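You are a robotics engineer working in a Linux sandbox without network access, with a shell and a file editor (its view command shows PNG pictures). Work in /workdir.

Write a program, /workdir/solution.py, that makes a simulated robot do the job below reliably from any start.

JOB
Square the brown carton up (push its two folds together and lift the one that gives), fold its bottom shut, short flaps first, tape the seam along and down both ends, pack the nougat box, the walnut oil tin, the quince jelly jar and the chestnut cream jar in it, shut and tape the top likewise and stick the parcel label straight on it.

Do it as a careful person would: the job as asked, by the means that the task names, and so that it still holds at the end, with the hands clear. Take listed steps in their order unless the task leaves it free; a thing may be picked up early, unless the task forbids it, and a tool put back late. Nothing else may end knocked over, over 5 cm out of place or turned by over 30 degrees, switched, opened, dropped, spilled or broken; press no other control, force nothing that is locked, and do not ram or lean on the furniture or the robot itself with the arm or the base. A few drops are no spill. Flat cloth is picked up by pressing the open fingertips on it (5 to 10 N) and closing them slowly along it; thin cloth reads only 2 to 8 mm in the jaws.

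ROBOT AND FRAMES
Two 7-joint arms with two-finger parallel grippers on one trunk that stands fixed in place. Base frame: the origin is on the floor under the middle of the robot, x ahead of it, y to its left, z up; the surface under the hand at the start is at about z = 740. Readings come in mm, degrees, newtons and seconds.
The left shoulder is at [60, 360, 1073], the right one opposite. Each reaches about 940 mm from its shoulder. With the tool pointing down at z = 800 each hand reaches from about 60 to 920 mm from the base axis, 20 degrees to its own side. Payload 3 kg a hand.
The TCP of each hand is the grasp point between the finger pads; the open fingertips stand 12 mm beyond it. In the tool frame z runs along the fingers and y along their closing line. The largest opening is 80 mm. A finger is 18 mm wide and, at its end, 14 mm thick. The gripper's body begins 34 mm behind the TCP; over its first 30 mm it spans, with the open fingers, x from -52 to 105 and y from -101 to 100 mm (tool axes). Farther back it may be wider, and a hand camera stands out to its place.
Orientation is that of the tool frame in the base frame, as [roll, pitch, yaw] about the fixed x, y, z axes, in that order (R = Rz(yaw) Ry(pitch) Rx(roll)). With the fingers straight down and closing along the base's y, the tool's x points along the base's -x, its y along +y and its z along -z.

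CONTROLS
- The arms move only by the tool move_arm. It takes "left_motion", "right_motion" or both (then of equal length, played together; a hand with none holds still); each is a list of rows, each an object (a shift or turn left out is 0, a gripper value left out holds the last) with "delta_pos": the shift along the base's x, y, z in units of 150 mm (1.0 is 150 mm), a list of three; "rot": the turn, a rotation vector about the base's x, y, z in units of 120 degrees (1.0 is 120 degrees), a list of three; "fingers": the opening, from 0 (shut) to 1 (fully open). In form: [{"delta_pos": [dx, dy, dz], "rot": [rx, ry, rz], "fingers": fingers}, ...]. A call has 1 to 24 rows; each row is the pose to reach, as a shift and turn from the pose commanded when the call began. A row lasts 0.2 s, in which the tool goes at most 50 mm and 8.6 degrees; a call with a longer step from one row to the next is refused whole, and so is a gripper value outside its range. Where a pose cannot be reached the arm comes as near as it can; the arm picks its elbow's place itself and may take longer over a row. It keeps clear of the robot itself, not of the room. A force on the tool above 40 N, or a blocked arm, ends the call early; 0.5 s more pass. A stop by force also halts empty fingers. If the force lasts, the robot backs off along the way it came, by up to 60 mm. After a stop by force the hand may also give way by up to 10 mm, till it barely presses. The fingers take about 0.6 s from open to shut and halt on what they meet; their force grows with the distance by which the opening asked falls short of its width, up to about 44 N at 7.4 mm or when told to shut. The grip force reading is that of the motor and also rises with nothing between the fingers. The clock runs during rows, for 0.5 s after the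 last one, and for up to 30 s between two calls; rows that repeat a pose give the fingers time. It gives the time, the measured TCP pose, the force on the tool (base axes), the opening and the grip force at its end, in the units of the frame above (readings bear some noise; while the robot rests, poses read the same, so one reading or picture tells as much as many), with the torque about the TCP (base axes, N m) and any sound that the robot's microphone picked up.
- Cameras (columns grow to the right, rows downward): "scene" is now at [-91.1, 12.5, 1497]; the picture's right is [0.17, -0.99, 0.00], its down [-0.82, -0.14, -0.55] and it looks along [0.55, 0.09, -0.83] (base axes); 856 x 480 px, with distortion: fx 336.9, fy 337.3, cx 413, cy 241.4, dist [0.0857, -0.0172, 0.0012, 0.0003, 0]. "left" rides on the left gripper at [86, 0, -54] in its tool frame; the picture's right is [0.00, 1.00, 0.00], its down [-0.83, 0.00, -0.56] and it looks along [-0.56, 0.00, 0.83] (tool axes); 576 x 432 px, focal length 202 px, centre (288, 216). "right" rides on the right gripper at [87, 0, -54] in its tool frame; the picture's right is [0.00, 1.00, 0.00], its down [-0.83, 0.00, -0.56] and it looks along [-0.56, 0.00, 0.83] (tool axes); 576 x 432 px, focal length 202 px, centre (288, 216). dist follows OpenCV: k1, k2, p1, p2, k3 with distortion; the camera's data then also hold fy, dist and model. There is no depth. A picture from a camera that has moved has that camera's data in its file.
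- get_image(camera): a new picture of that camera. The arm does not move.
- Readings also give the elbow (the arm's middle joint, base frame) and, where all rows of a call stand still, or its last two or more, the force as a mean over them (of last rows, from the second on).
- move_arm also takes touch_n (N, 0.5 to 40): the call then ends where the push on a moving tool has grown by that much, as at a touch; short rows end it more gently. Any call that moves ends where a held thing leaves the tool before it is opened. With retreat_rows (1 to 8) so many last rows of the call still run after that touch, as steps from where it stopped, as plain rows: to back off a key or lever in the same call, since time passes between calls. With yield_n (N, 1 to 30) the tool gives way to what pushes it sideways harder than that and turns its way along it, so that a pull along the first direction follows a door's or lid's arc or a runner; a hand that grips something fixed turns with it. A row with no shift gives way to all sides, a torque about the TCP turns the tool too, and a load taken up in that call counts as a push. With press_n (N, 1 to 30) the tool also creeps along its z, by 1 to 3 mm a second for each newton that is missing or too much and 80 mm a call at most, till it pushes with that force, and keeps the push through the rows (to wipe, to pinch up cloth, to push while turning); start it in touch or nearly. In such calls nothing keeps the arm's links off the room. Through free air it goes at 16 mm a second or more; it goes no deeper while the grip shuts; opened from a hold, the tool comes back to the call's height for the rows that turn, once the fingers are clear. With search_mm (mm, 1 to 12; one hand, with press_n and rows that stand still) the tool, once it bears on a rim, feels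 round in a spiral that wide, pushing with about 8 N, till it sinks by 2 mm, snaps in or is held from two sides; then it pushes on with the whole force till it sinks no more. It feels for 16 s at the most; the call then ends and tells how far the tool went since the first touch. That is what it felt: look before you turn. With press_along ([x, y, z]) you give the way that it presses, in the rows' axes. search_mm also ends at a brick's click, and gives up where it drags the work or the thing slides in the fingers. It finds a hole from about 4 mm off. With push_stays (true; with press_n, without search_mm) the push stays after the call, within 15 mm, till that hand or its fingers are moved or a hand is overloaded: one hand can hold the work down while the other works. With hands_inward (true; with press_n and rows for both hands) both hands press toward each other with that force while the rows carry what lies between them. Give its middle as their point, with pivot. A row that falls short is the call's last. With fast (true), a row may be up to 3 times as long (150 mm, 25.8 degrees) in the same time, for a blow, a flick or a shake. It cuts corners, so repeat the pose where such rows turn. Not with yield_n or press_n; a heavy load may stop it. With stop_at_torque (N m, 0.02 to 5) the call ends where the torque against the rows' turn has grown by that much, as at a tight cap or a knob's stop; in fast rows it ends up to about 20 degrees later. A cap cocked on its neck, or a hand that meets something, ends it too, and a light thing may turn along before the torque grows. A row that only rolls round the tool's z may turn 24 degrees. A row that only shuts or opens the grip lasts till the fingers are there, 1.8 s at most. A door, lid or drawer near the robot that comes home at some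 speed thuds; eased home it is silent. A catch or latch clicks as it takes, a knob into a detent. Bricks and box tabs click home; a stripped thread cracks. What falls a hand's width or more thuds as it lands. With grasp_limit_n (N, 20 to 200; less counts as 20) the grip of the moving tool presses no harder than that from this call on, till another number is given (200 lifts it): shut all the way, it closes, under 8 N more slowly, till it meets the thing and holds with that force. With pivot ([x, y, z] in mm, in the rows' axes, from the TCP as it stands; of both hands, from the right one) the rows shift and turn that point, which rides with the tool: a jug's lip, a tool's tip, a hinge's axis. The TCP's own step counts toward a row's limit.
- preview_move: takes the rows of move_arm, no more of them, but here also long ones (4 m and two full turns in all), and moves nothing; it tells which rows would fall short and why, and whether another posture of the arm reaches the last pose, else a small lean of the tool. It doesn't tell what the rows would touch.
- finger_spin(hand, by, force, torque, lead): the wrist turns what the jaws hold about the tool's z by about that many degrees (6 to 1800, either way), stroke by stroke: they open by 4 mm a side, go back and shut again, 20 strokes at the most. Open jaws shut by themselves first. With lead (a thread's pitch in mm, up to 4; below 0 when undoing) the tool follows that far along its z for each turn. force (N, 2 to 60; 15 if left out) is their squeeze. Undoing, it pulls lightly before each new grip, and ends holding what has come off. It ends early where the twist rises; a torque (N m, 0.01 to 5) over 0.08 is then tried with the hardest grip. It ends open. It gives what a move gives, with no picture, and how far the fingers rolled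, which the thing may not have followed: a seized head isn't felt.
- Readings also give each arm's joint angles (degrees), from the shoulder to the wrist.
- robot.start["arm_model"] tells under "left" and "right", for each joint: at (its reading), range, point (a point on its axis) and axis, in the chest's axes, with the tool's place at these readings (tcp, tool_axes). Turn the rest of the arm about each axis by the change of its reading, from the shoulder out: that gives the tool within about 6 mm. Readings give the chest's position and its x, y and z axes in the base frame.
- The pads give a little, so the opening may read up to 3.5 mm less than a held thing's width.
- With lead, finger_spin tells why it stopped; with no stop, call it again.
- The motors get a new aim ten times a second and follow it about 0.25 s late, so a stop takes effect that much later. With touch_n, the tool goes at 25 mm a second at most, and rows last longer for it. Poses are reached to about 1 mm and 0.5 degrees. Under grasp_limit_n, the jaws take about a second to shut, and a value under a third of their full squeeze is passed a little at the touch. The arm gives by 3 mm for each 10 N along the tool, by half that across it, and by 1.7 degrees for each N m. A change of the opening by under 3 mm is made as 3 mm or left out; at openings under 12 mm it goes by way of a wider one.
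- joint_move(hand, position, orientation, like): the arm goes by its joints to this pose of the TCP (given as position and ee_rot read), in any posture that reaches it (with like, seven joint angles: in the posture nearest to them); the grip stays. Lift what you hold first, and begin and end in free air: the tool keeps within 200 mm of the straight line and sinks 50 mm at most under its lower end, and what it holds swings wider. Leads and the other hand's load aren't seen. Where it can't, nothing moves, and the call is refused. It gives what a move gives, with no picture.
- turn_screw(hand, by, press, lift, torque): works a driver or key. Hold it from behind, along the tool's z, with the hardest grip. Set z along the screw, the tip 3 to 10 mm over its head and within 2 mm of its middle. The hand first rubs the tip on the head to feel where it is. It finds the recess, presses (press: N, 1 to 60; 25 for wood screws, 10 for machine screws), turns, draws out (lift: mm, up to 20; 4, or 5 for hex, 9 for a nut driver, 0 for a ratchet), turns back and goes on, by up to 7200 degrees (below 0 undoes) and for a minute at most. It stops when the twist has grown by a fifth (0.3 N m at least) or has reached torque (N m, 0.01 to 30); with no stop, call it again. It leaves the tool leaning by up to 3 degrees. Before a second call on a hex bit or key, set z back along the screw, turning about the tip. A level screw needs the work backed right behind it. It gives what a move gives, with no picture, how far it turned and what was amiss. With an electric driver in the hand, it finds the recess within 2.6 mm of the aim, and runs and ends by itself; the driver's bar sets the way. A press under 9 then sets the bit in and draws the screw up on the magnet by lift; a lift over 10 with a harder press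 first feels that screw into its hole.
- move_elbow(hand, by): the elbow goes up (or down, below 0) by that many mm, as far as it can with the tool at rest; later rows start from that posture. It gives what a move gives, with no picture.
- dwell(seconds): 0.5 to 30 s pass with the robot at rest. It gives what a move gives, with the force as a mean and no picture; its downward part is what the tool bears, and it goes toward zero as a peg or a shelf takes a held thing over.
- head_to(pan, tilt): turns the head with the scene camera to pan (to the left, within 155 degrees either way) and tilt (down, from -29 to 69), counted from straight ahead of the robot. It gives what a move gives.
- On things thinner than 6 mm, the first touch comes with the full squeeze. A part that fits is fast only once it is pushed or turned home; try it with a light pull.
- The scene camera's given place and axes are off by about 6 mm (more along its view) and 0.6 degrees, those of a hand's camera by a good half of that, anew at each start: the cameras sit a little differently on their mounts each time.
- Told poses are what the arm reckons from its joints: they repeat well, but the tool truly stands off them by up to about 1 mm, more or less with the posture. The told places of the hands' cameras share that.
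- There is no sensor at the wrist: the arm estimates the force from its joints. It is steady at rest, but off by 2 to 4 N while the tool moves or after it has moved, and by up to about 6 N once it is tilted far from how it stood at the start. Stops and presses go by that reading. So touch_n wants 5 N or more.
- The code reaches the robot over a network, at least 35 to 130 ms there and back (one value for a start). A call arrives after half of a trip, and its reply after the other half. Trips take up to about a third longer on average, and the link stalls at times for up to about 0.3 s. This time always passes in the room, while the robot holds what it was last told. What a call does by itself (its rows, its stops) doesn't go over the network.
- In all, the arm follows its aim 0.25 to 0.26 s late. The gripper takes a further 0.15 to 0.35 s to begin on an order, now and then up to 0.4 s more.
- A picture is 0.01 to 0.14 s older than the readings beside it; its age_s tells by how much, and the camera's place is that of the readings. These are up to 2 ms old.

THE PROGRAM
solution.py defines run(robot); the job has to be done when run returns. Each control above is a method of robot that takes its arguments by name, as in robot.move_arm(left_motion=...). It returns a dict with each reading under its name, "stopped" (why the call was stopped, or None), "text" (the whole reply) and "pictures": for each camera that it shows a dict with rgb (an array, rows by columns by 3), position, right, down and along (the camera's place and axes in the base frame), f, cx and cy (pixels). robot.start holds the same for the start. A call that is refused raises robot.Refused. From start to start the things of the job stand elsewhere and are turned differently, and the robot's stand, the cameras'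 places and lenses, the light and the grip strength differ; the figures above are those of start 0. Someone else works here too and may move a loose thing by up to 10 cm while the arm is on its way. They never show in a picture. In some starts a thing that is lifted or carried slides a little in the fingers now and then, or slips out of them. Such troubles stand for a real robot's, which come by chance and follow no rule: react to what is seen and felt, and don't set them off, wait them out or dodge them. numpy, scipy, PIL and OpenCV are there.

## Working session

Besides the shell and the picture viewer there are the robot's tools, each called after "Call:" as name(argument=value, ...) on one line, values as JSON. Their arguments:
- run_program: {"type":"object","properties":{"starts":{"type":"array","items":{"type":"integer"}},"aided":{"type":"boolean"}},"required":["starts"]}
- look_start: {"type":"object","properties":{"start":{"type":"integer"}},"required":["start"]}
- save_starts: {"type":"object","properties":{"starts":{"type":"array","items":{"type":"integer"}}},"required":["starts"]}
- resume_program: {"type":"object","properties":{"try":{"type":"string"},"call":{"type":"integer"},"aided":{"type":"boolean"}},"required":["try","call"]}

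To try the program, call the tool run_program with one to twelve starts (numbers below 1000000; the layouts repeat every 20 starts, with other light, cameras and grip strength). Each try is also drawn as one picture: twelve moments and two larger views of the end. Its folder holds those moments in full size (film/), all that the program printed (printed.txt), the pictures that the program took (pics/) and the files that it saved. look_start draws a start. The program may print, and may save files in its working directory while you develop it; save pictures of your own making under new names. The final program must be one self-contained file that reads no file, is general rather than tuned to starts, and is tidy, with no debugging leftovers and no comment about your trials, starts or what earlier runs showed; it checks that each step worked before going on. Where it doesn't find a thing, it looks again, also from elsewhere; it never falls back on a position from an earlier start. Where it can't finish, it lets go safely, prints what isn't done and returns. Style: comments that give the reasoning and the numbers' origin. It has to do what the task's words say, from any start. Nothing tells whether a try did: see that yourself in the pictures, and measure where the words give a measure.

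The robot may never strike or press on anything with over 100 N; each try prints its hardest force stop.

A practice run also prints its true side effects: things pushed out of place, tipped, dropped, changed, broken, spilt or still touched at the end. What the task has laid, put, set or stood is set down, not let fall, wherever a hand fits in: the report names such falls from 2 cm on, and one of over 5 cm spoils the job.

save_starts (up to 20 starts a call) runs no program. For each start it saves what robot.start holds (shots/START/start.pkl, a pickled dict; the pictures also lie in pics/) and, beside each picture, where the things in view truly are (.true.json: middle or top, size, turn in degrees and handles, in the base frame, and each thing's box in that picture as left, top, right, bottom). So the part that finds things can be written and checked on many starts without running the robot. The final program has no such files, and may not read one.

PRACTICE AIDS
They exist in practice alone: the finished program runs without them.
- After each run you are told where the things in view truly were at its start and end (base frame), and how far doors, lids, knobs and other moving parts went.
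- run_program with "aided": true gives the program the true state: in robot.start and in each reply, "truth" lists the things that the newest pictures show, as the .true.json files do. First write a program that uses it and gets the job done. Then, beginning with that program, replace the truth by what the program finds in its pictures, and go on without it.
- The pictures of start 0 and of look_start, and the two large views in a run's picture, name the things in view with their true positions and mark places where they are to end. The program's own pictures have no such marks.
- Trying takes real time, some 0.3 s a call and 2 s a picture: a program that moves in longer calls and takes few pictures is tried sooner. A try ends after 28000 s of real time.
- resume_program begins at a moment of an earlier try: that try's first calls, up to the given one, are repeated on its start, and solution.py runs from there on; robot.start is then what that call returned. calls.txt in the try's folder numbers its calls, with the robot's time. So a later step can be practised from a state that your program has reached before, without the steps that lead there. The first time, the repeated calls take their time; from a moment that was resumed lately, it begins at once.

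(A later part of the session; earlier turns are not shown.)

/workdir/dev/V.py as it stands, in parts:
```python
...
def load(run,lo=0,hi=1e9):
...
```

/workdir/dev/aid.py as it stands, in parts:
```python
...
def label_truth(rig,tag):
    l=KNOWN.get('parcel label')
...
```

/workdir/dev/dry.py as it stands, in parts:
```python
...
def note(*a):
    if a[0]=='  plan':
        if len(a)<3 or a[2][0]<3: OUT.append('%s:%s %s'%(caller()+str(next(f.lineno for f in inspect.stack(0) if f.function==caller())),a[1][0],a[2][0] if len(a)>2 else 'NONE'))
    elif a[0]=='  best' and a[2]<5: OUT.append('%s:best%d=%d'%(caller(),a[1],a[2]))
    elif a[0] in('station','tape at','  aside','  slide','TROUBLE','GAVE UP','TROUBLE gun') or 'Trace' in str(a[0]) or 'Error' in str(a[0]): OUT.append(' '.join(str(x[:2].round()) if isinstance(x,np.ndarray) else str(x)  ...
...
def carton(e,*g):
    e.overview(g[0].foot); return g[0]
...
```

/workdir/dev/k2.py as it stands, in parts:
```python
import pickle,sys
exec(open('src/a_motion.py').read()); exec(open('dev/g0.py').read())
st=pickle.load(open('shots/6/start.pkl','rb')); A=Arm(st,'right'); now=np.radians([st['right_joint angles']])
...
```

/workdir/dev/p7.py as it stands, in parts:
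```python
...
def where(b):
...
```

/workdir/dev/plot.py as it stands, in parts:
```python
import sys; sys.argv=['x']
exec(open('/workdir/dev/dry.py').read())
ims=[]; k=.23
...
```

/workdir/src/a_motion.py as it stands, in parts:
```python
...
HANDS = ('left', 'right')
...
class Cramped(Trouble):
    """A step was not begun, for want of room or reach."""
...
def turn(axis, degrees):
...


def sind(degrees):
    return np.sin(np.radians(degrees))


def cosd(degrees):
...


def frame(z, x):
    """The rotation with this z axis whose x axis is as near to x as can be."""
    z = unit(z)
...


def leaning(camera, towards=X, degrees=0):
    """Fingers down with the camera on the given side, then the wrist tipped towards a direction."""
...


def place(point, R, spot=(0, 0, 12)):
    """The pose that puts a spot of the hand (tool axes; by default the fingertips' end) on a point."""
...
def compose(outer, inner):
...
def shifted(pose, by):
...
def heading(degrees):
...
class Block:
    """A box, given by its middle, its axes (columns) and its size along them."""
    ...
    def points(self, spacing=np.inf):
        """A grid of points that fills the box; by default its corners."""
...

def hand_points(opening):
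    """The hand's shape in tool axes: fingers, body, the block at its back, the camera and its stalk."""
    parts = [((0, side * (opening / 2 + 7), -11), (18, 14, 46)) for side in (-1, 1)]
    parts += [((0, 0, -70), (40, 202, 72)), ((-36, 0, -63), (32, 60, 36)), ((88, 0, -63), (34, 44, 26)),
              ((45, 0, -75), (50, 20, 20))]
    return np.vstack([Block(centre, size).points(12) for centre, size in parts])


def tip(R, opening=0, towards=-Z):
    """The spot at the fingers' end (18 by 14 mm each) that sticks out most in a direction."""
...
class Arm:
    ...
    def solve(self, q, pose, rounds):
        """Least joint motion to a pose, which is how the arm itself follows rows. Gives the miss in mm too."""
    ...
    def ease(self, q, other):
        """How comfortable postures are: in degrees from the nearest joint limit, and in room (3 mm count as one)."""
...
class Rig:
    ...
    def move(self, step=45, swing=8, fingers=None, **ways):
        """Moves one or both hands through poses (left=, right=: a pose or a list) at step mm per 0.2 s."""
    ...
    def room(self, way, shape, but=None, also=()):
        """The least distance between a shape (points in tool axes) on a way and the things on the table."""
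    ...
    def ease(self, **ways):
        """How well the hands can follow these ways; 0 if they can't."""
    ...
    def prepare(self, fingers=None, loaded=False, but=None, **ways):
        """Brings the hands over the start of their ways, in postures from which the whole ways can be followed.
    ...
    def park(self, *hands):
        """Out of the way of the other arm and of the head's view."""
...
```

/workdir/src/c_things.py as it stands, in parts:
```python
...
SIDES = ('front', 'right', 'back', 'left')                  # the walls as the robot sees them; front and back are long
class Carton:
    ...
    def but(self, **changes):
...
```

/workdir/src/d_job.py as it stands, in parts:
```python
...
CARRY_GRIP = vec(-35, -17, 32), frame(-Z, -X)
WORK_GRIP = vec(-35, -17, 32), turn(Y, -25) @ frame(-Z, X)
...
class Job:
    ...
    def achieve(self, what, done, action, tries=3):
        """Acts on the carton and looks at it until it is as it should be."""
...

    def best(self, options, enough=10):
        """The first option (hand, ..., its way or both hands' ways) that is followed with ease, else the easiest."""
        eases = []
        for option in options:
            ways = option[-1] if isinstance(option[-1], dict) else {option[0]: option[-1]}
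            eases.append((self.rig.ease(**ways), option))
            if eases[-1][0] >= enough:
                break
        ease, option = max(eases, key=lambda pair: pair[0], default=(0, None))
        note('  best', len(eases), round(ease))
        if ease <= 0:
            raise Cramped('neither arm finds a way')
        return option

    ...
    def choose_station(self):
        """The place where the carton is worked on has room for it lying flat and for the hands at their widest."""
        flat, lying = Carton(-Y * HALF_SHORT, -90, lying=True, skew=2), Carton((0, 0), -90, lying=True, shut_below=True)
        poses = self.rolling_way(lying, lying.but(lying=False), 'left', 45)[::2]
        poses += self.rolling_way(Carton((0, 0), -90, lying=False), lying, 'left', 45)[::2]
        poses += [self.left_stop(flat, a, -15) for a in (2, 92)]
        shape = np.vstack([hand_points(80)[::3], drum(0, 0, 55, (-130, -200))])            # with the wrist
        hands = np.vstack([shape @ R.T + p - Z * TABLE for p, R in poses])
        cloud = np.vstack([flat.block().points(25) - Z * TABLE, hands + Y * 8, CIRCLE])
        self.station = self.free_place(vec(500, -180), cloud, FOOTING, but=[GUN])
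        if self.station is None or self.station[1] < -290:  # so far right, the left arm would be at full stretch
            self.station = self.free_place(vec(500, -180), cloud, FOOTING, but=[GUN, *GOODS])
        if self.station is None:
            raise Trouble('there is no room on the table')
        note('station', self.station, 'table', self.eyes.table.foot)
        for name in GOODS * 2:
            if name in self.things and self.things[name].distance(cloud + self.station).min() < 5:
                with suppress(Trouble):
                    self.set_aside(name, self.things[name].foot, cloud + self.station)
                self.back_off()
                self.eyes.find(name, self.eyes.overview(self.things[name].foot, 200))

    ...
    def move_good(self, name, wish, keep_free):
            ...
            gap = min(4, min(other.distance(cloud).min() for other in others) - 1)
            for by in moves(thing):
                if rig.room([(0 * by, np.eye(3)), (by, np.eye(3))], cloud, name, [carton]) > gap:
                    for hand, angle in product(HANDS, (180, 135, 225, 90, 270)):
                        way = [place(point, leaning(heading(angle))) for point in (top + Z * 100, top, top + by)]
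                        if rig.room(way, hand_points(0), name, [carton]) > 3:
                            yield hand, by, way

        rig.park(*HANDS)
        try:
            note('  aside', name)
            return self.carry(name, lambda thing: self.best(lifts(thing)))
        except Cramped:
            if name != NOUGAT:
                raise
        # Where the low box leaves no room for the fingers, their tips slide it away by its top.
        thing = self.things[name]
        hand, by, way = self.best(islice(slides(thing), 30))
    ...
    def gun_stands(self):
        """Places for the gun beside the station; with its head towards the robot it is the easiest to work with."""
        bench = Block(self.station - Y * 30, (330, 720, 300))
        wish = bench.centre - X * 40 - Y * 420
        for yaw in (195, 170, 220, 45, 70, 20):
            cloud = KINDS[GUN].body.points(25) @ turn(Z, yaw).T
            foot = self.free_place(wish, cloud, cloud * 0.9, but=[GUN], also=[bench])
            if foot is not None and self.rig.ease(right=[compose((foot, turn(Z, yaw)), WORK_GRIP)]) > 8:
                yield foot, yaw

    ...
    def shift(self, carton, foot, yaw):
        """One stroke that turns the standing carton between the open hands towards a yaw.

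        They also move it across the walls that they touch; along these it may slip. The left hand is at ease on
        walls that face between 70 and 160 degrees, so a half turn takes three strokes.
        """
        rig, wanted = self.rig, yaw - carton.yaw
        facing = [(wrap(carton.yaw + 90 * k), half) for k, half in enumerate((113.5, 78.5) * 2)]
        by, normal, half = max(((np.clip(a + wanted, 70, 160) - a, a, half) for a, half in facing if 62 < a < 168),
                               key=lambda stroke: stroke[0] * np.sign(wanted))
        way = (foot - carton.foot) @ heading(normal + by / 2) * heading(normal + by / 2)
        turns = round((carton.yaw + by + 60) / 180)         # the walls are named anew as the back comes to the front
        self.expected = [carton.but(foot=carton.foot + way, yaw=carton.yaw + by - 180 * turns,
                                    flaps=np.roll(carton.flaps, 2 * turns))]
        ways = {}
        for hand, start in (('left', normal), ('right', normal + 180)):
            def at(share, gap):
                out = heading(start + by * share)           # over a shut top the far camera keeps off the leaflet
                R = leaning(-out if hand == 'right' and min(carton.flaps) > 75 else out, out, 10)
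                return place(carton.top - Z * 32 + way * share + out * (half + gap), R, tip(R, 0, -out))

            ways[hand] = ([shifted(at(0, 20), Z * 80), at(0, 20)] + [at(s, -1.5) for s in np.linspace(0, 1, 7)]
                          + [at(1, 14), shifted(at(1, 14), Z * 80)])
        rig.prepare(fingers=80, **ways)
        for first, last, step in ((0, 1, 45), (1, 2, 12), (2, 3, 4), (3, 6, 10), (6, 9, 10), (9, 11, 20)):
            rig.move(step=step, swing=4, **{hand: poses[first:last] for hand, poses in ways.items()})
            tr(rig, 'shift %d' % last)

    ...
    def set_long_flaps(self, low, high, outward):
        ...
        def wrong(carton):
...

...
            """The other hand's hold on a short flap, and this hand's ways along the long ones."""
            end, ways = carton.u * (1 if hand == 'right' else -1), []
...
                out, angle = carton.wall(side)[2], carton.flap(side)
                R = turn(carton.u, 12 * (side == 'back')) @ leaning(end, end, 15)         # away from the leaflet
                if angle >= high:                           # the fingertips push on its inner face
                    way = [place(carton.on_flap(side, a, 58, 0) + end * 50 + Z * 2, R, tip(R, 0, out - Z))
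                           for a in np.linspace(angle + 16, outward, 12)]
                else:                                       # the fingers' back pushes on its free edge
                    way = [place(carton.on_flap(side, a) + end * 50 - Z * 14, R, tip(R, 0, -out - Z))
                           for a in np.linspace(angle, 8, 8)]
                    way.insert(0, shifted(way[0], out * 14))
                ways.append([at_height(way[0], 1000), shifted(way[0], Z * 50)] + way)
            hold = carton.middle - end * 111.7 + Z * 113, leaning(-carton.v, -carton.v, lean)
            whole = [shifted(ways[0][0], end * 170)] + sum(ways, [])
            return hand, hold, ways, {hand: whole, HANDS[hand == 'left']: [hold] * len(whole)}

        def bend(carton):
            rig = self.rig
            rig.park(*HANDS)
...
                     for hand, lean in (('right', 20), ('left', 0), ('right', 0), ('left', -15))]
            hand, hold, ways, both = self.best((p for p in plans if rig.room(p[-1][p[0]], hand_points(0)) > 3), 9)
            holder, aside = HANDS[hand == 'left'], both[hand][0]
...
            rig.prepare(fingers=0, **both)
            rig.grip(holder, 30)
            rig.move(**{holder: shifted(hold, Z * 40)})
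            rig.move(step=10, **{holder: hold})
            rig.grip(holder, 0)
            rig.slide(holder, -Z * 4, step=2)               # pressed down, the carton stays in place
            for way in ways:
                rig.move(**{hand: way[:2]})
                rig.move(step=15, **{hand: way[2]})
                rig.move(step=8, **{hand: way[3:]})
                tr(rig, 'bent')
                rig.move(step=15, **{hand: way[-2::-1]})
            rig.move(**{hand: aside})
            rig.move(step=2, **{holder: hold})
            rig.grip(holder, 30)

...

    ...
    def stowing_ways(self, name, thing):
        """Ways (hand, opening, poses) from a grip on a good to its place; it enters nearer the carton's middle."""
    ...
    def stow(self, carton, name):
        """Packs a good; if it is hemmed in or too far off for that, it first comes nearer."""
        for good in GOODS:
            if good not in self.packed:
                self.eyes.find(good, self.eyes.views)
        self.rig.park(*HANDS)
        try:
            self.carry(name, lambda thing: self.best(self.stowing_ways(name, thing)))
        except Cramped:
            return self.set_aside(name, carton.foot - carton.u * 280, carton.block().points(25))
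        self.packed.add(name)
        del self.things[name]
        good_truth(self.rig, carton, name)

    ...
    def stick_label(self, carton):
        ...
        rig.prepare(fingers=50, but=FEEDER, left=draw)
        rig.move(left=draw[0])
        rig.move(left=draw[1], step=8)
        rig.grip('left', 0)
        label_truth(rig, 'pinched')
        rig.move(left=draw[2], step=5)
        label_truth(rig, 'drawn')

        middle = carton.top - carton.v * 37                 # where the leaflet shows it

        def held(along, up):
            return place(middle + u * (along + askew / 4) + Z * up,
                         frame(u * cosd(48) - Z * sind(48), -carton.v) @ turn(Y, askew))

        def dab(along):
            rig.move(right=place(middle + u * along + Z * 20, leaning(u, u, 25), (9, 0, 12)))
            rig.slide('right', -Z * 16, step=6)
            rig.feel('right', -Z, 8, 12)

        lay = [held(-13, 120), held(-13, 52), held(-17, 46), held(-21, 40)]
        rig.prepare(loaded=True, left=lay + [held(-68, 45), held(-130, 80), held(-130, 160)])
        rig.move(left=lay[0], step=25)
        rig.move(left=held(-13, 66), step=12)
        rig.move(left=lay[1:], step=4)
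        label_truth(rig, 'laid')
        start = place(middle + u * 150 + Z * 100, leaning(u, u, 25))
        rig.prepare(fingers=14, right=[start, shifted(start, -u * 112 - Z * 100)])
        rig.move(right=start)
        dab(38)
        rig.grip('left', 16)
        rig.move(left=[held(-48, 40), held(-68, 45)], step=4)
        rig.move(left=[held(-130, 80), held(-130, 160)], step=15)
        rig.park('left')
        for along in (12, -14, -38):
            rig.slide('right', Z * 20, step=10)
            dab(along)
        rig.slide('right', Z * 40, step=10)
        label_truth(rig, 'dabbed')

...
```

```bash
cd /workdir && python3 - <<'E'
s=open('src/d_job.py').read()
s=s.replace('''        def plan(carton, hand, lean):
            """The other hand's hold on a short flap, and this hand's ways along the long ones."""
            end, ways = carton.u * (1 if hand == 'right' else -1), []
            for side in wrong(carton):''','''        def plan(carton, sides, hand, lean):
            """The other hand's hold on a short flap, and this hand's ways along the long ones."""
            end, ways = carton.u * (1 if hand == 'right' else -1), []
            for side in sides:''')
s=s.replace('''            plans = [plan(carton, hand, lean) for hand, lean in (('right', 20), ('left', 0), ('right', 0), ('left', -15))]
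''','''            plans = [plan(carton, wrong(carton)[:count], hand, lean) for count in range(len(wrong(carton)), 0, -1)
                     for hand, lean in (('right', 20), ('left', 0), ('right', 0), ('left', -15))]
''')
s=s.replace("self.achieve('bend the long flaps', lambda c: not wrong(c), bend)","self.achieve('bend the long flaps', lambda c: not wrong(c), bend, tries=5)")
s=s.replace("""            self.expected = [carton.but(flaps=np.where([1, 0, 1, 0], outward / 2 + 1, carton.flaps))]
            rig.park(*HANDS)
""","""            rig.park(*HANDS)
""")
s=s.replace("""            holder, aside = HANDS[hand == 'left'], both[hand][0]
""","""            holder, aside = HANDS[hand == 'left'], both[hand][0]
            bent = np.isin(SIDES, wrong(carton)[:len(ways)])
            self.expected = [carton.but(flaps=np.where(bent, outward / 2 + 1, carton.flaps))]
""")
open('src/d_job.py','w').write(s)
E
WHY=1 dev/dd 12 5 19 14; python3 - <<'E'
import pickle
L=pickle.load(open('/workdir/dev/layouts.pkl','rb'))
for n in (5,12,15,19): print(n,{k:(v[0][:2].round().tolist(),round(v[1])) if isinstance(v,tuple) else v[:2].round().tolist() for k,v in L[n].items()})
E
```

```text
12 (68s): station [ 500. -230.] table; gun [ 640. -700.] -165; tape at [ 500. -170.] -60; stow:best0=0;   aside nougat box; move_good:best0=0;   slide [ -21. -134.]; 
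   WHY stick_label left j1 12 row 12/13 at [ 380.  -76. 1014.] q [152.  60. -84. 143.  57.  10.  76.]
; stick_label1762:l 1; gun [ 453. -449.] 15 | HITS {}
19 (76s): station [ 610. -230.] table;   aside walnut oil tin;   aside quince jelly jar;   aside chestnut cream jar; gun [ 650. -730.] -165; tape at [ 610. -170.] -60; stow:best0=0;   aside nougat box; move_good:best0=0;   slide [ -18. -142.]; stow:best12=0; stow:best24=2; 
   WHY stow left j7 2 row 39/45 at [ 610. -182. 1000.] q [  15.   67.   70.   52.  -60.   90. -207.]
; stow1709:l 2; stow:best24=0; gun [ 698. -604.] 13 | HITS {}
5 (78s): station [ 460. -370.] table;   aside walnut oil tin; gun [ 420. -870.] -165; tape at [ 460. -190.] -60; stow:best0=0;   aside nougat box; move_good:best0=0;   slide [80. 97.]; stow:best4=4; gun [ 429. -592.] 26 | HITS {}
14 (68s): station [ 480. -340.] table; gun [ 440. -840.] -165; tape at [ 480. -170.] -60; stow:best0=0;   aside nougat box; move_good:best0=0;   slide [ 111. -135.]; gun [ 413. -573.] -2 | HITS {'move_good/labe': 2}
5 {'table': [560.0, -295.0], 'flat': ([405.0, -309.0], -78), 'leaflet': ([717.0, -340.0], -93), 'label feeder': ([566.0, 27.0], -68), 'nougat box': ([380.0, 33.0], 178), 'walnut oil tin': ([429.0, -63.0], 1), 'quince jelly jar': ([284.0, 11.0], -72), 'chestnut cream jar': ([342.0, 148.0], 40), 'tape gun': ([429.0, -592.0], 26)}
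12 {'table': [575.0, -95.0], 'flat': ([355.0, -142.0], -91), 'leaflet': ([806.0, 18.0], -94), 'label feeder': ([419.0, 172.0], -95), 'nougat box': ([301.0, 184.0], 35), 'walnut oil tin': ([491.0, 358.0], 97), 'quince jelly jar': ([284.0, 272.0], -173), 'chestnut cream jar': ([343.0, 407.0], -53), 'tape gun': ([453.0, -449.0], 15)}
15 {'table': [715.0, -255.0], 'flat': ([480.0, -256.0], -96), 'label feeder': ([669.0, 32.0], -65), 'nougat box': ([538.0, 51.0], -99), 'walnut oil tin': ([598.0, 160.0], -86), 'quince jelly jar': ([450.0, 1.0], -47), 'chestnut cream jar': ([445.0, 171.0], 69), 'leaflet': ([890.0, -171.0], -90), 'tape gun': ([594.0, -615.0], -8)}
19 {'table': [855.0, -255.0], 'flat': ([689.0, -255.0], -85), 'label feeder': ([762.0, 146.0], -97), 'nougat box': ([628.0, 192.0], -124), 'walnut oil tin': ([710.0, -11.0], 135), 'quince jelly jar': ([561.0, 6.0], -175), 'chestnut cream jar': ([623.0, 78.0], 85), 'leaflet': ([989.0, -201.0], -98), 'tape gun': ([698.0, -604.0], 13)}
```

```bash
cd /workdir && python3 - <<'E'
s=open('src/d_job.py').read()
s=s.replace("for a in (2, 92)]","for a in (2, 60, 75, 92)]")
s=s.replace("def best(self, options, enough=10):","def best(self, options, enough=10, least=0):").replace("        if ease <= 0:\n            raise Cramped('neither","        if ease <= least:\n            raise Cramped('neither")
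s=s.replace("self.best(self.stowing_ways(name, thing)))","self.best(self.stowing_ways(name, thing), least=4 * (self.attempt < 2)))")
a=s.index("        middle = carton.top - carton.v * 37 "); b=s.index("        def dab(along):")
s=s[:a]+'''        def held(middle, along, up):
            return place(middle + u * (along + askew / 4) + Z * up,
                         frame(u * cosd(48) - Z * sind(48), -carton.v) @ turn(Y, askew))

        def laying(middle):
            spots = (-13, 120), (-13, 66), (-13, 52), (-17, 46), (-21, 40), (-48, 40), (-68, 45), (-130, 80), (-130, 160)
            return [held(middle, *spot) for spot in spots]

'''+s[b:]
a=s.index("        lay = [held(-13, 120)"); b=s.index("        label_truth(rig, 'laid')")
s=s[:a]+'''        middles = [carton.top + carton.v * side for side in (-37, 37)]    # of a long flap, as the leaflet shows it
        _, middle, lay = self.best((('left', middle, laying(middle)) for middle in middles), 6)
        rig.prepare(loaded=True, left=lay)
        rig.move(left=lay[0], step=25)
        rig.move(left=lay[1], step=12)
        rig.move(left=lay[2:5], step=4)
'''+s[b:]
s=s.replace("rig.move(left=[held(-48, 40), held(-68, 45)], step=4)","rig.move(left=lay[5:7], step=4)").replace("rig.move(left=[held(-130, 80), held(-130, 160)], step=15)","rig.move(left=lay[7:], step=15)")
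open('src/d_job.py','w').write(s)
E
WHY=1 dev/dd 12 19 15 0 1 2 3 7
```

```text
12 (68s): station [ 500. -230.] table; gun [ 640. -700.] -165; tape at [ 500. -170.] -60; stow:best0=0;   aside nougat box; move_good:best0=0;   slide [ -21. -134.]; 
   WHY stick_label left j1 12 row 13/14 at [ 380.  -76. 1014.] q [152.  60. -84. 143.  57.  10.  76.]
; stick_label1765:l 1; gun [ 453. -449.] 15 | HITS {}
15 (59s): station [ 490. -190.] table;   aside nougat box; move_good:best0=0;   slide [  0. 220.];   aside quince jelly jar; gun [ 510. -690.] -165; tape at [ 490. -170.] -60; stow:best0=0; gun [ 594. -615.] -8 | HITS {'crank/labe': -2}
1 (30s): station [ 380. -260.] table;   aside walnut oil tin;   aside chestnut cream jar; gun [ 350. -760.] -165; roll:best4=4; tape at [ 380. -120.] -60; loaded swing in lay_strip; 
   WHY shift right miss -714 row 3/16 at [ 417. -254.  979.] q [-77. -99.  68. 147.  80. 119.  17.]
; shift1482:r NONE; TROUBLE tape the seam the right arm has no posture for this step; GAVE UP could not tape the seam | HITS {}
3 (62s): station [ 500. -280.] table; gun [ 510. -780.] -165; tape at [ 500. -170.] -60; stick_label:best2=4; gun [ 577. -506.] 1 | HITS {}
19 (79s): station [ 610. -230.] table;   aside walnut oil tin;   aside quince jelly jar;   aside chestnut cream jar; gun [ 650. -730.] -165; tape at [ 610. -170.] -60; stow:best0=0;   aside nougat box; move_good:best0=0;   slide [ -18. -142.]; stow:best12=0; stow:best24=2; stow:best24=0; gun [ 698. -604.] 13 | HITS {}
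0 (65s): station [ 460. -270.] table; gun [ 670. -710.] -140; tape at [ 460. -170.] -60; stow:best0=0;   aside nougat box; gun [ 402. -414.] 13 | HITS {}
2 (61s): station [ 500. -250.] table; gun [ 590. -730.] -165; tape at [ 500. -170.] -60; gun [ 475. -437.] 16 | HITS {}
7 (60s): station [ 490. -260.] table; gun [ 560. -750.] -165; tape at [ 490. -170.] -60; gun [ 484. -509.] 33 | HITS {}
```

```bash
cd /workdir && python3 - <<'E'
s=open('src/a_motion.py').read()
s=s.replace("def hand_points(opening):","def hand_points(opening, spacing=12):").replace("Block(centre, size).points(12) for","Block(centre, size).points(spacing) for")
open('src/a_motion.py','w').write(s)
s=open('src/d_job.py').read()
s=s.replace("hand_points(80)[::3]","hand_points(80, 30)")
s=s.replace("rig.prepare(loaded=True, left=lay)","rig.prepare(left=lay)")
s=s.replace("        ways = {}\n        for hand, start in (('left', normal)","        note('  stroke', carton.foot, carton.yaw, by, normal)\n        ways = {}\n        for hand, start in (('left', normal)")
open('src/d_job.py','w').write(s)
s=open('dev/dry.py').read()
s=s.replace("    elif a[0]=='  best'","    elif a[0]=='  stroke' and os.environ.get('WHY'): OUT.append(str(a[1:]))\n    elif a[0]=='  best'")
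open('dev/dry.py','w').write(s)
E
WHY=1 dev/dd 1 15 12 3
```

```text
1 (31s): station [ 380. -260.] table;   aside walnut oil tin;   aside chestnut cream jar; gun [ 350. -760.] -165; roll:best4=4; tape at [ 380. -120.] -60; (array([ 380., -260.,  740.]), -90, np.float64(30.0), 90.0); loaded swing in lay_strip; (array([ 345. , -129.4,  740. ]), np.float64(-60.0), np.float64(-50.0), np.float64(120.0)); 
   WHY shift right miss -714 row 3/16 at [ 417. -254.  979.] q [-77. -99.  68. 147.  80. 119.  17.]
; shift1483:r NONE; TROUBLE tape the seam the right arm has no posture for this step; GAVE UP could not tape the seam | HITS {}
12 (75s): station [ 500. -240.] table; gun [ 390. -710.] 170; tape at [ 500. -170.] -60; (array([ 500., -240.,  740.]), -90, np.float64(30.0), 90.0); (array([ 482.5, -174.7,  740. ]), np.float64(-60.0), np.float64(-50.0), np.float64(120.0)); (array([ 482.2, -171.6,  740. ]), np.float64(-110.0), np.float64(-90.0), np.float64(160.0)); (array([ 484.8, -177.1,  740. ]), np.float64(-20.0), np.float64(-40.0), np.float64(160.0)); (array([ 490.2, -181.6,  740. ]), np.float64(-60.0), np.float64(-30.0), np.float64(120.0)); stow:best0=0;   aside nougat box; move_good:best0=0;   slide [ -21. -144.]; (array([ 500., -240.,  740.]), np.float64(-90.0), np.float64(30.0), np.float64(90.0)); move_gun:best3=0; TROUBLE gun neither arm finds a way; GAVE UP could not move the tape gun | HITS {}
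15 (63s): station [ 490. -200.] table;   aside nougat box; move_good:best0=0;   slide [  0. 220.];   aside quince jelly jar; gun [ 510. -700.] -165; tape at [ 490. -170.] -60; (array([ 490., -200.,  740.]), -96.0, np.float64(36.0), 84.0); (array([ 483.9, -171.3,  740. ]), np.float64(-60.0), np.float64(-50.0), np.float64(120.0)); (array([ 483.8, -170.5,  740. ]), np.float64(-110.0), np.float64(-90.0), np.float64(160.0)); (array([ 484.7, -172.5,  740. ]), np.float64(-20.0), np.float64(-40.0), np.float64(160.0)); (array([ 486.6, -174. ,  740. ]), np.float64(-60.0), np.float64(-30.0), np.float64(120.0)); stow:best0=0; (array([ 490., -200.,  740.]), np.float64(-90.0), np.float64(30.0), np.float64(90.0)); (array([ 482.5, -172. ,  740. ]), np.float64(-60.0), np.float64(-50.0), np.float64(120.0)); (array([ 482.4, -170.7,  740. ]), np.float64(-110.0), np.float64(-90.0), np.float64(160.0)); (array
3 (61s): station [ 500. -280.] table; gun [ 510. -780.] -165; tape at [ 500. -170.] -60; (array([ 500., -280.,  740.]), -90, np.float64(30.0), 90.0); (array([ 472.5, -177.4,  740. ]), np.float64(-60.0), np.float64(-50.0), np.float64(120.0)); (array([ 472.1, -172.4,  740. ]), np.float64(-110.0), np.float64(-90.0), np.float64(160.0)); (array([ 476.1, -181.1,  740. ]), np.float64(-20.0), np.float64(-40.0), np.float64(160.0)); (array([ 484.7, -188.3,  740. ]), np.float64(-60.0), np.float64(-30.0), np.float64(120.0)); (array([ 500., -280.,  740.]), np.float64(-90.0), np.float64(30.0), np.float64(90.0)); stick_label:best2=4; gun [ 577. -506.] 1 | HITS {}
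```

```bash
cd /workdir && python3 - <<'E'
s=open('src/d_job.py').read()
s=s.replace('''            if foot is not None and self.rig.ease(right=[compose((foot, turn(Z, yaw)), WORK_GRIP)]) > 8:
''','''            if foot is not None and all(self.rig.ease(right=[compose((foot, turn(Z, yaw)), grip)]) > 8
                                        for grip in (WORK_GRIP, CARRY_GRIP)):
''')
a=s.index("        ways = {}\n        for hand, start in (('left', normal)"); b=s.index("        rig.prepare(fingers=80, **ways)\n        for first, last, step in ((0, 1, 45), (1, 2, 12)")
s=s[:a]+'''
        def stroke(start, camera):
            def at(share, gap):
                out = heading(start + by * share)
                R = leaning(out * camera, out, 10)
                return place(carton.top - Z * 32 + way * share + out * (half + gap), R, tip(R, 0, -out))

            return ([shifted(at(0, 20), Z * 80), at(0, 20)] + [at(s, -1.5) for s in np.linspace(0, 1, 7)]
                    + [at(1, 14), shifted(at(1, 14), Z * 80)])

        # Once the top is shut, the right hand's camera may also stand in over it.
        options = [{'left': stroke(normal, 1), 'right': stroke(normal + 180, camera)}
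                   for camera in ((-1, 1) if min(carton.flaps) > 75 else (1,))]
        ways, = self.best((ways,) for ways in options if rig.room(ways['right'], hand_points(80)) > 3)
'''+s[b:]
open('src/d_job.py','w').write(s)
E
dev/dd 1 12 5 8 10 11 16 17 18 4
```

```text
1 (24s): station [ 380. -260.] table;   aside walnut oil tin;   aside chestnut cream jar; gun [ 350. -810.] -140; roll:best4=4; tape at [ 380. -120.] -60; lay_strip1557:r NONE; TROUBLE tape the seam the right arm has no posture for this step; loaded swing in lay_strip; shift:best2=0; TROUBLE tape the seam neither arm finds a way; GAVE UP could not tape the seam | HITS {}
5 (65s): station [ 460. -370.] table;   aside walnut oil tin; gun [ 420. -870.] -165; tape at [ 460. -190.] -60; stow:best4=4;   aside nougat box; move_good:best0=0;   slide [  60. -123.]; gun [ 429. -592.] 26 | HITS {}
10 (46s): station [ 500. -260.] table;   aside walnut oil tin; gun [ 460. -760.] -165; tape at [ 500. -170.] -60; stick_label:best2=4; gun [ 411. -544.] 11 | HITS {}
16 (50s): station [ 480. -250.] table; gun [ 440. -750.] -165; tape at [ 480. -170.] -60; stow:best0=0;   aside nougat box; move_good:best0=0;   slide [ 5. 23.]; gun [ 421. -472.] 10 | HITS {}
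18 (54s): station [ 510. -290.] table; gun [ 510. -790.] -165; tape at [ 510. -170.] -60; stow:best0=0;   aside nougat box; move_good:best0=0;   slide [-18.  14.]; gun [ 649. -526.] 13 | HITS {'move_good/labe': 2}
12 (57s): station [ 500. -240.] table; gun [ 750. -650.] 45; tape at [ 500. -170.] -60; stow:best0=0;   aside nougat box; move_good:best0=0;   slide [ -21. -144.]; gun [ 453. -449.] 15 | HITS {}
8 (48s): station [ 500. -260.] table;   aside walnut oil tin;   aside quince jelly jar; gun [ 460. -760.] -165; tape at [ 500. -170.] -60; stow:best0=0;   aside nougat box; gun [ 551. -581.] 8 | HITS {}
11 (55s): station [ 500. -340.] table; gun [ 440. -820.] 170; tape at [ 500. -170.] -60; gun [ 570. -519.] 9 | HITS {}
17 (47s): station [ 500. -210.] table; gun [ 460. -710.] -165; tape at [ 500. -170.] -60; stow:best24=4; stick_label:best2=4; gun [ 588. -451.] 2 | HITS {}
4 (74s): station [ 480. -250.] table; gun [ 440. -750.] -165; tape at [ 480. -170.] -60; stow:best0=0;   aside nougat box; move_good:best0=0;   aside walnut oil tin;   aside quince jelly jar;   slide [-71. -24.]; gun [ 420. -479.] 13 | HITS {}
```

```bash
cd /workdir && python3 - <<'E'
import pickle
L=pickle.load(open('/workdir/dev/layouts.pkl','rb'))
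for n in (1,): print(n,{k:(v[0][:2].round().tolist(),round(v[1])) if isinstance(v,tuple) else v[:2].round().tolist() for k,v in L[n].items()})
print([int(L[n]['table'][0]) for n in range(20)])
print([int(L[n]['leaflet'][0][0]) if 'leaflet' in L[n] else 0 for n in range(20)])
E
WHY=1 dev/dd 1
```

```text
1 {'table': [560.0, -255.0], 'flat': ([399.0, -276.0], -98), 'leaflet': ([663.0, -262.0], -104), 'label feeder': ([472.0, 134.0], -78), 'tape gun': ([401.0, -617.0], 13), 'nougat box': ([369.0, 122.0], 90), 'walnut oil tin': ([412.0, -15.0], 83), 'quince jelly jar': ([268.0, 227.0], 79), 'chestnut cream jar': ([279.0, 25.0], -78)}
[570, 560, 615, 715, 580, 560, 665, 610, 660, 705, 570, 610, 575, 705, 565, 715, 570, 650, 715, 855]
[712, 663, 814, 948, 734, 717, 834, 792, 867, 886, 808, 791, 806, 940, 734, 889, 734, 793, 952, 988]
1 (38s): station [ 380. -260.] table;   aside walnut oil tin;   aside chestnut cream jar; gun [ 350. -810.] -140; roll:best4=4; tape at [ 380. -120.] -60; (array([ 380., -260.,  740.]), -90, np.float64(30.0), 90.0); 
   WHY lay_strip right miss -46 row 14/20 at [ 392. -217. 1179.] q [ 30. -62.   1. 172.  74.  11. -50.]
; lay_strip1557:r NONE; TROUBLE tape the seam the right arm has no posture for this step; loaded swing in lay_strip; (array([ 345. , -129.4,  740. ]), np.float64(-60.0), np.float64(-50.0), np.float64(120.0)); shift:best2=0; TROUBLE tape the seam neither arm finds a way; GAVE UP could not tape the seam | HITS {}
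```

```bash
cd /workdir && python3 - <<'E'
s=open('src/d_job.py').read()
s=s.replace('''        way = (foot - carton.foot) @ heading(normal + by / 2) * heading(normal + by / 2)
''','''        normals = np.array([heading(normal), heading(normal + by)])
        before, after = normals * np.linalg.solve(normals @ normals.T + 0.02 * np.eye(2),
                                                  normals @ (foot - carton.foot))[:, None]
''')
s=s.replace("carton.but(foot=carton.foot + way, yaw=","carton.but(foot=carton.foot + before + after, yaw=")
s=s.replace('''            def at(share, gap):
                out = heading(start + by * share)
                R = leaning(out * camera, out, 10)
                return place(carton.top - Z * 32 + way * share + out * (half + gap), R, tip(R, 0, -out))

            return ([shifted(at(0, 20), Z * 80), at(0, 20)] + [at(s, -1.5) for s in np.linspace(0, 1, 7)]
                    + [at(1, 14), shifted(at(1, 14), Z * 80)])
''','''            def at(share, gap, moved):
                out = heading(start + by * share)
                R = leaning(out * camera, out, 10)
                return place(carton.top - Z * 32 + moved + out * (half + gap), R, tip(R, 0, -out))

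            return ([at(0, 20, Z * 80), at(0, 20, 0), at(0, -1.5, 0)] + [at(s, -1.5, before) for s in np.linspace(0, 1, 7)]
                    + [at(1, gap, before + after + Z * up) for gap, up in ((-1.5, 0), (14, 0), (14, 80))])
''')
s=s.replace("((0, 1, 45), (1, 2, 12), (2, 3, 4), (3, 6, 10), (6, 9, 10), (9, 11, 20))","((0, 1, 45), (1, 2, 12), (2, 3, 4), (3, 4, 10), (4, 7, 10), (7, 10, 10), (10, 11, 10), (11, 13, 20))")
s=s.replace("They also move it across the walls that they touch; along these it may slip. The left hand is at ease on\n        walls","Before and after, they push it towards a place, across the walls that they touch. The left hand is at ease\n        on walls")
open('src/d_job.py','w').write(s)
E
dev/dd 1 0 16 14; WHY=1 dev/dd 3 17 | grep -A1 -i "label"| cut -c1-250 | tail -5
```

```text
1 (73s): station [ 380. -260.] table;   aside walnut oil tin;   aside chestnut cream jar; gun [ 350. -810.] -140; roll:best4=4; tape at [ 380. -120.] -60; stow:best0=0;   aside nougat box; move_good:best0=0;   slide [  11. -142.]; tape at [ 380. -100.] -50; gun [ 401. -617.] 13 | HITS {}
16 (61s): station [ 480. -250.] table; gun [ 440. -750.] -165; tape at [ 480. -170.] -60; stow:best0=0;   aside nougat box; move_good:best0=0;   slide [ 5. 23.]; gun [ 421. -472.] 10 | HITS {}
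0 (62s): station [ 460. -280.] table; gun [ 690. -710.] -140; tape at [ 460. -170.] -60; stow:best0=0;   aside nougat box; gun [ 402. -414.] 13 | HITS {}
14 (73s): station [ 480. -350.] table; gun [ 440. -850.] -165; tape at [ 480. -170.] -60; stow:best0=0;   aside nougat box; move_good:best0=0;   slide [ 131. -165.]; gun [ 413. -573.] -2 | HITS {'move_good/labe': 2}
3 (77s): station [ 500. -280.] table; gun [ 510. -780.] -165; tape at [ 500. -170.] -60; (array([ 500., -280.,  740.]), -90, np.float64(30.0), 90.0); (array([ 496.7, -172. ,  740. ]), np.float64(-60.0), np.float64(-50.0), np.float64(120.0)); (array([
17 (78s): station [ 500. -210.] table; gun [ 460. -710.] -165; tape at [ 500. -170.] -60; (array([ 500., -210.,  740.]), -90, np.float64(30.0), 90.0); (array([ 498.8, -170.7,  740. ]), np.float64(-60.0), np.float64(-50.0), np.float64(120.0)); (array(
```

```bash
cd /workdir && dev/rs
```

```text
(no output)
```

Call:
run_program(starts=[1,19,4], aided=true)

```text
start 1: the program ran to its end; ended at 1787 s after 993 calls; force stops 0; side effects: none; picture: runs/086_start1/film.png
truly, at the start (base frame, mm): brown carton middle [409.0, -202.0, 742.0], turned -98.0 degrees; nougat box middle [369.0, 122.0, 757.0], turned 90.0 degrees; brown carton inside top [365.0, -196.0, 818.0], turned -98.0 degrees; walnut oil tin middle [412.0, -15.0, 773.0], turned 83.0 degrees; quince jelly jar middle [268.0, 227.0, 771.0], turned 79.0 degrees; chestnut cream jar middle [279.0, 25.0, 771.0], turned -78.0 degrees; parcel label middle [446.0, 129.0, 815.0], turned -78.0 degrees; leaflet middle [663.0, -262.0, 873.0], turned -104.0 degrees; label feeder middle [484.0, 137.0, 777.0], turned -78.0 degrees; brown carton back top flap middle [477.0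, -363.0, 751.0], turned to 0.0 degrees (shut 90.0, open 0.0); brown carton front top flap middle [497.0, -215.0, 742.0], turned to 0.0 degrees (shut 90.0, open 0.0); brown carton back wall middle [389.0, -351.0, 751.0], turned to 178.0 degrees (shut 90.0, open 0.0); brown carton left top flap middle [498.0, -179.0, 748.0], turned to 0.0 degrees (shut 90.0, open 0.0); brown carton left wall middle [414.0, -168.0, 748.0], turned to 2.0 degrees (shut 90.0, open 0.0); red tape gun middle [401.0, -617.0, 769.0], turned 13.0 degrees; brown carton back bottom flap middle [301.0, -338.0, 751.0], turned to 0.0 degrees (shut 90.0, open 0.0)
truly, at the end (base frame, mm): brown carton middle [327.0, -178.0, 866.0], turned -40.0 degrees; nougat box middle [369.0, 122.0, 757.0], turned 90.0 degrees; brown carton inside top [376.0, -119.0, 911.0], turned -40.0 degrees; walnut oil tin middle [511.0, -16.0, 773.0], turned 84.0 degrees; quince jelly jar middle [268.0, 227.0, 771.0], turned 79.0 degrees; chestnut cream jar middle [280.0, 65.0, 771.0], turned -78.0 degrees; parcel label middle [446.0, 129.0, 815.0], turned -78.0 degrees; brown carton right bottom flap middle [433.0, -167.0, 913.0], turned to 89.7 degrees (shut 90.0, open 0.0); brown carton left bottom flap middle [320.0, -72.0, 913.0], turned to 89.7 degrees (shut 90.0, open 0.0); brown carton back bottom flap middle [402.0, -90.0, 917.0], turned to 90.0 degrees (shut 90.0, open 0.0); brown carton front bottom flap middle [352.0, -149.0, 917.0], turned to 90.0 degrees (shut 90.0, open 0.0); brown carton right wall middle [462.0, -191.0, 866.0], turned to 89.7 degrees (shut 90.0, open 0.0); brown carton back wall middle [426.0, -61.0, 866.0], turned to 90.3 degrees (shut 90.0, open 0.0); brown carton left wall middle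 [291.0, -47.0, 866.0], turned to 89.7 degrees (shut 90.0, open 0.0); label feeder middle [484.0, 137.0, 777.0], turned -78.0 degrees; brown carton right top flap middle [462.0, -192.0, 782.0], turned to 0.0 degrees (shut 90.0, open 0.0)
truly, parts that move: brown carton back top flap turns from 90 (shut) to 0 (open) degrees: 0 at the start, -0.1 to 2.7 on the way, 0.5 at the end; brown carton front top flap turns from 90 (shut) to 0 (open) degrees: 0 at the start, -0.3 to 6.3 on the way, 1.3 at the end; brown carton back wall turns from 90 (shut) to 0 (open) degrees: 178 at the start, 47.5 to 178 on the way, 90.3 at the end; brown carton left top flap turns from 90 (shut) to 0 (open) degrees: 0 at the start, 0 to 0 on the way, -0 at the end; brown carton left wall turns from 90 (shut) to 0 (open) degrees: 2 at the start, 2 to 132.5 on the way, 89.7 at the end; brown carton back bottom flap turns from 90 (shut) to 0 (open) degrees: 0 at the start, -4.9 to 90.1 on the way, 90 at the end; brown carton right wall turns from 90 (shut) to 0 (open) degrees: 2 at the start, 2 to 132.5 on the way, 89.7 at the end; brown carton front bottom flap turns from 90 (shut) to 0 (open) degrees: 0 at the start, -1.1 to 90.3 on the way, 90 at the end

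start 19: the program ran to its end; ended at 2393 s after 1237 calls; force stops 0; side effects: pc nougat broken; picture: runs/086_start19/film.png
truly, at the start (base frame, mm): brown carton middle [682.0, -180.0, 742.0], turned -85.0 degrees; nougat box middle [628.0, 192.0, 757.0], turned -124.0 degrees; brown carton inside top [638.0, -184.0, 818.0], turned -85.0 degrees; walnut oil tin middle [710.0, -11.0, 773.0], turned 135.0 degrees; quince jelly jar middle [561.0, 6.0, 771.0], turned -175.0 degrees; chestnut cream jar middle [623.0, 78.0, 771.0], turned 85.0 degrees; parcel label middle [737.0, 149.0, 815.0], turned -97.0 degrees; brown carton front bottom flap middle [594.0, -188.0, 742.0], turned to 0.0 degrees (shut 90.0, open 0.0); brown carton left bottom flap middle [594.0, -152.0, 748.0], turned to 0.0 degrees (shut 90.0, open 0.0); brown carton back bottom flap middle [607.0, -337.0, 751.0], turned to 0.0 degrees (shut 90.0, open 0.0); label feeder middle [774.0, 144.0, 777.0], turned -97.0 degrees; brown carton left wall middle [679.0, -145.0, 748.0], turned to 2.0 degrees (shut 90.0, open 0.0); brown carton back wall middle [696.0, -329.0, 751.0], turned to 178.0 degrees (shut 90.0, open 0.0); brown carton left top flap middle [764.0, -137.0, 748.0], turned to 0.0 degrees (shut 90.0, open 0.0); brown carton front top flap middle [771.0, -172.0, 742.0], turned to 0.0 degrees (shut 90.0, open 0.0); brown carton back top flap middle [784.0, -321.0, 751.0], turned to 0.0 degrees (shut 90.0, open 0.0)
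truly, at the end (base frame, mm): brown carton middle [648.0, -142.0, 792.0], turned -56.0 degrees; parcel label middle [697.0, 288.0, 740.0], turned -25.0 degrees; brown carton left top flap middle [543.0, -124.0, 839.0], turned to 89.7 degrees (shut 90.0, open 0.0); brown carton right top flap middle [626.0, -247.0, 839.0], turned to 89.7 degrees (shut 90.0, open 0.0); brown carton left wall middle [522.0, -93.0, 792.0], turned to 89.6 degrees (shut 90.0, open 0.0); brown carton back top flap middle [553.0, -208.0, 843.0], turned to 89.9 degrees (shut 90.0, open 0.0); brown carton front top flap middle [616.0, -164.0, 843.0], turned to 89.8 degrees (shut 90.0, open 0.0); brown carton right wall middle [647.0, -278.0, 792.0], turned to 89.6 degrees (shut 90.0, open 0.0); brown carton back wall middle [521.0, -229.0, 792.0], turned to 90.4 degrees (shut 90.0, open 0.0); label feeder middle [779.0, 146.0, 777.0], turned -99.0 degrees
truly, parts that move: brown carton front bottom flap turns from 90 (shut) to 0 (open) degrees: 0 at the start, -1.5 to 89.7 on the way, 89.7 at the end; brown carton left bottom flap turns from 90 (shut) to 0 (open) degrees: 0 at the start, 0 to 110.2 on the way, 89.7 at the end; brown carton back bottom flap turns from 90 (shut) to 0 (open) degrees: 0 at the start, -2.9 to 90 on the way, 89.7 at the end; brown carton left wall turns from 90 (shut) to 0 (open) degrees: 2 at the start, 2 to 131.8 on the way, 89.6 at the end; brown carton back wall turns from 90 (shut) to 0 (open) degrees: 178 at the start, 48.2 to 178 on the way, 90.4 at the end; brown carton left top flap turns from 90 (shut) to 0 (open) degrees: 0 at the start, 0 to 110.1 on the way, 89.7 at the end; brown carton front top flap turns from 90 (shut) to 0 (open) degrees: 0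 at the start, -98.3 to 89.8 on the way, 89.8 at the end; brown carton back top flap turns from 90 (shut) to 0 (open) degrees: 0 at the start, -104.1 to 90 on the way, 89.9 at the end
While trying to stick the label on: the left arm finds no way to this step
While trying to stick the label on: stopped in row 5 (left hand): the held thing left the tool; the commanded pose is now the measured one
While trying to stick the label on: the label feeder is nowhere to be seen

start 4: the program ran to its end; ended at 1876 s after 1029 calls; force stops 0; side effects: none; picture: runs/086_start4/film.png
truly, at the start (base frame, mm): brown carton middle [385.0, -75.0, 742.0], turned -90.0 degrees; nougat box middle [411.0, 174.0, 757.0], turned -61.0 degrees; brown carton inside top [340.0, -75.0, 818.0], turned -90.0 degrees; walnut oil tin middle [371.0, 79.0, 773.0], turned -101.0 degrees; quince jelly jar middle [264.0, 184.0, 771.0], turned 156.0 degrees; chestnut cream jar middle [355.0, 313.0, 771.0], turned -39.0 degrees; parcel label middle [493.0, 160.0, 815.0], turned -90.0 degrees; leaflet middle [734.0, -150.0, 873.0], turned -90.0 degrees; brown carton back top flap middle [474.0, -225.0, 751.0], turned to 0.0 degrees (shut 90.0, open 0.0); brown carton front top flap middle [474.0, -75.0, 742.0], turned to 0.0 degrees (shut 90.0, open 0.0); label feeder middle [531.0, 160.0, 777.0], turned -90.0 degrees; brown carton left top flap middle [470.0, -40.0, 748.0], turned to 0.0 degrees (shut 90.0, open 0.0); brown carton back wall middle [385.0, -225.0, 751.0], turned to 178.0 degrees (shut 90.0, open 0.0); brown carton left wall middle [385.0, -40.0, 748.0], turned to 2.0 degrees (shut 90.0, open 0.0)
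truly, at the end (base frame, mm): brown carton middle [519.0, -101.0, 792.0], turned -20.0 degrees; parcel label middle [493.0, 160.0, 815.0], turned -90.0 degrees; label feeder middle [531.0, 160.0, 777.0], turned -90.0 degrees; brown carton back top flap middle [480.0, -209.0, 843.0], turned to 90.0 degrees (shut 90.0, open 0.0); brown carton front top flap middle [506.0, -137.0, 843.0], turned to 89.9 degrees (shut 90.0, open 0.0); brown carton left top flap middle [424.0, -148.0, 839.0], turned to 89.7 degrees (shut 90.0, open 0.0); brown carton back wall middle [467.0, -245.0, 792.0], turned to 90.2 degrees (shut 90.0, open 0.0); brown carton right top flap middle [562.0, -198.0, 839.0], turned to 89.7 degrees (shut 90.0, open 0.0); brown carton left wall middle [388.0, -135.0, 792.0], turned to 89.8 degrees (shut 90.0, open 0.0)
truly, parts that move: brown carton back top flap turns from 90 (shut) to 0 (open) degrees: 0 at the start, -103.3 to 90.1 on the way, 90 at the end; brown carton front top flap turns from 90 (shut) to 0 (open) degrees: 0 at the start, -98.5 to 89.9 on the way, 89.9 at the end; brown carton left top flap turns from 90 (shut) to 0 (open) degrees: 0 at the start, -0.5 to 110.1 on the way, 89.7 at the end; brown carton back wall turns from 90 (shut) to 0 (open) degrees: 178 at the start, 48.1 to 178 on the way, 90.2 at the end; brown carton left wall turns from 90 (shut) to 0 (open) degrees: 2 at the start, 2 to 131.9 on the way, 89.8 at the end; brown carton back bottom flap turns from 90 (shut) to 0 (open) degrees: 0 at the start, -2.2 to 90 on the way, 90 at the end; brown carton right wall turns from 90 (shut) to 0 (open) degrees: 2 at the start, 2 to 131.9 on the way, 89.8 at the end; brown carton front bottom flap turns from 90 (shut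) to 0 (open) degrees: 0 at the start, -1.5 to 90 on the way, 90 at the end
While trying to bend the long flaps: left hand out of reach, approached as far as the arm can: row 2 (row 2: the arm would meet the other arm; short by 7.0 mm and 1.0 degrees)
While trying to pack the nougat box: stopped in row 1 (right hand): the held thing left the tool; the commanded pose is now the measured one
While trying to bend the long flaps: left hand out of reach, approached as far as the arm can: row 6 (row 6: the arm would meet the other arm; short by 42.0 mm and 2.0 degrees)
While trying to tape the seam: neither arm finds a way
While trying to tape the seam: neither arm finds a way
While trying to tape the seam: neither arm finds a way
While trying to tape the seam: neither arm finds a way
While trying to tape the seam: neither arm finds a way
While trying to tape the seam: neither arm finds a way
While trying to tape the seam: neither arm finds a way
```

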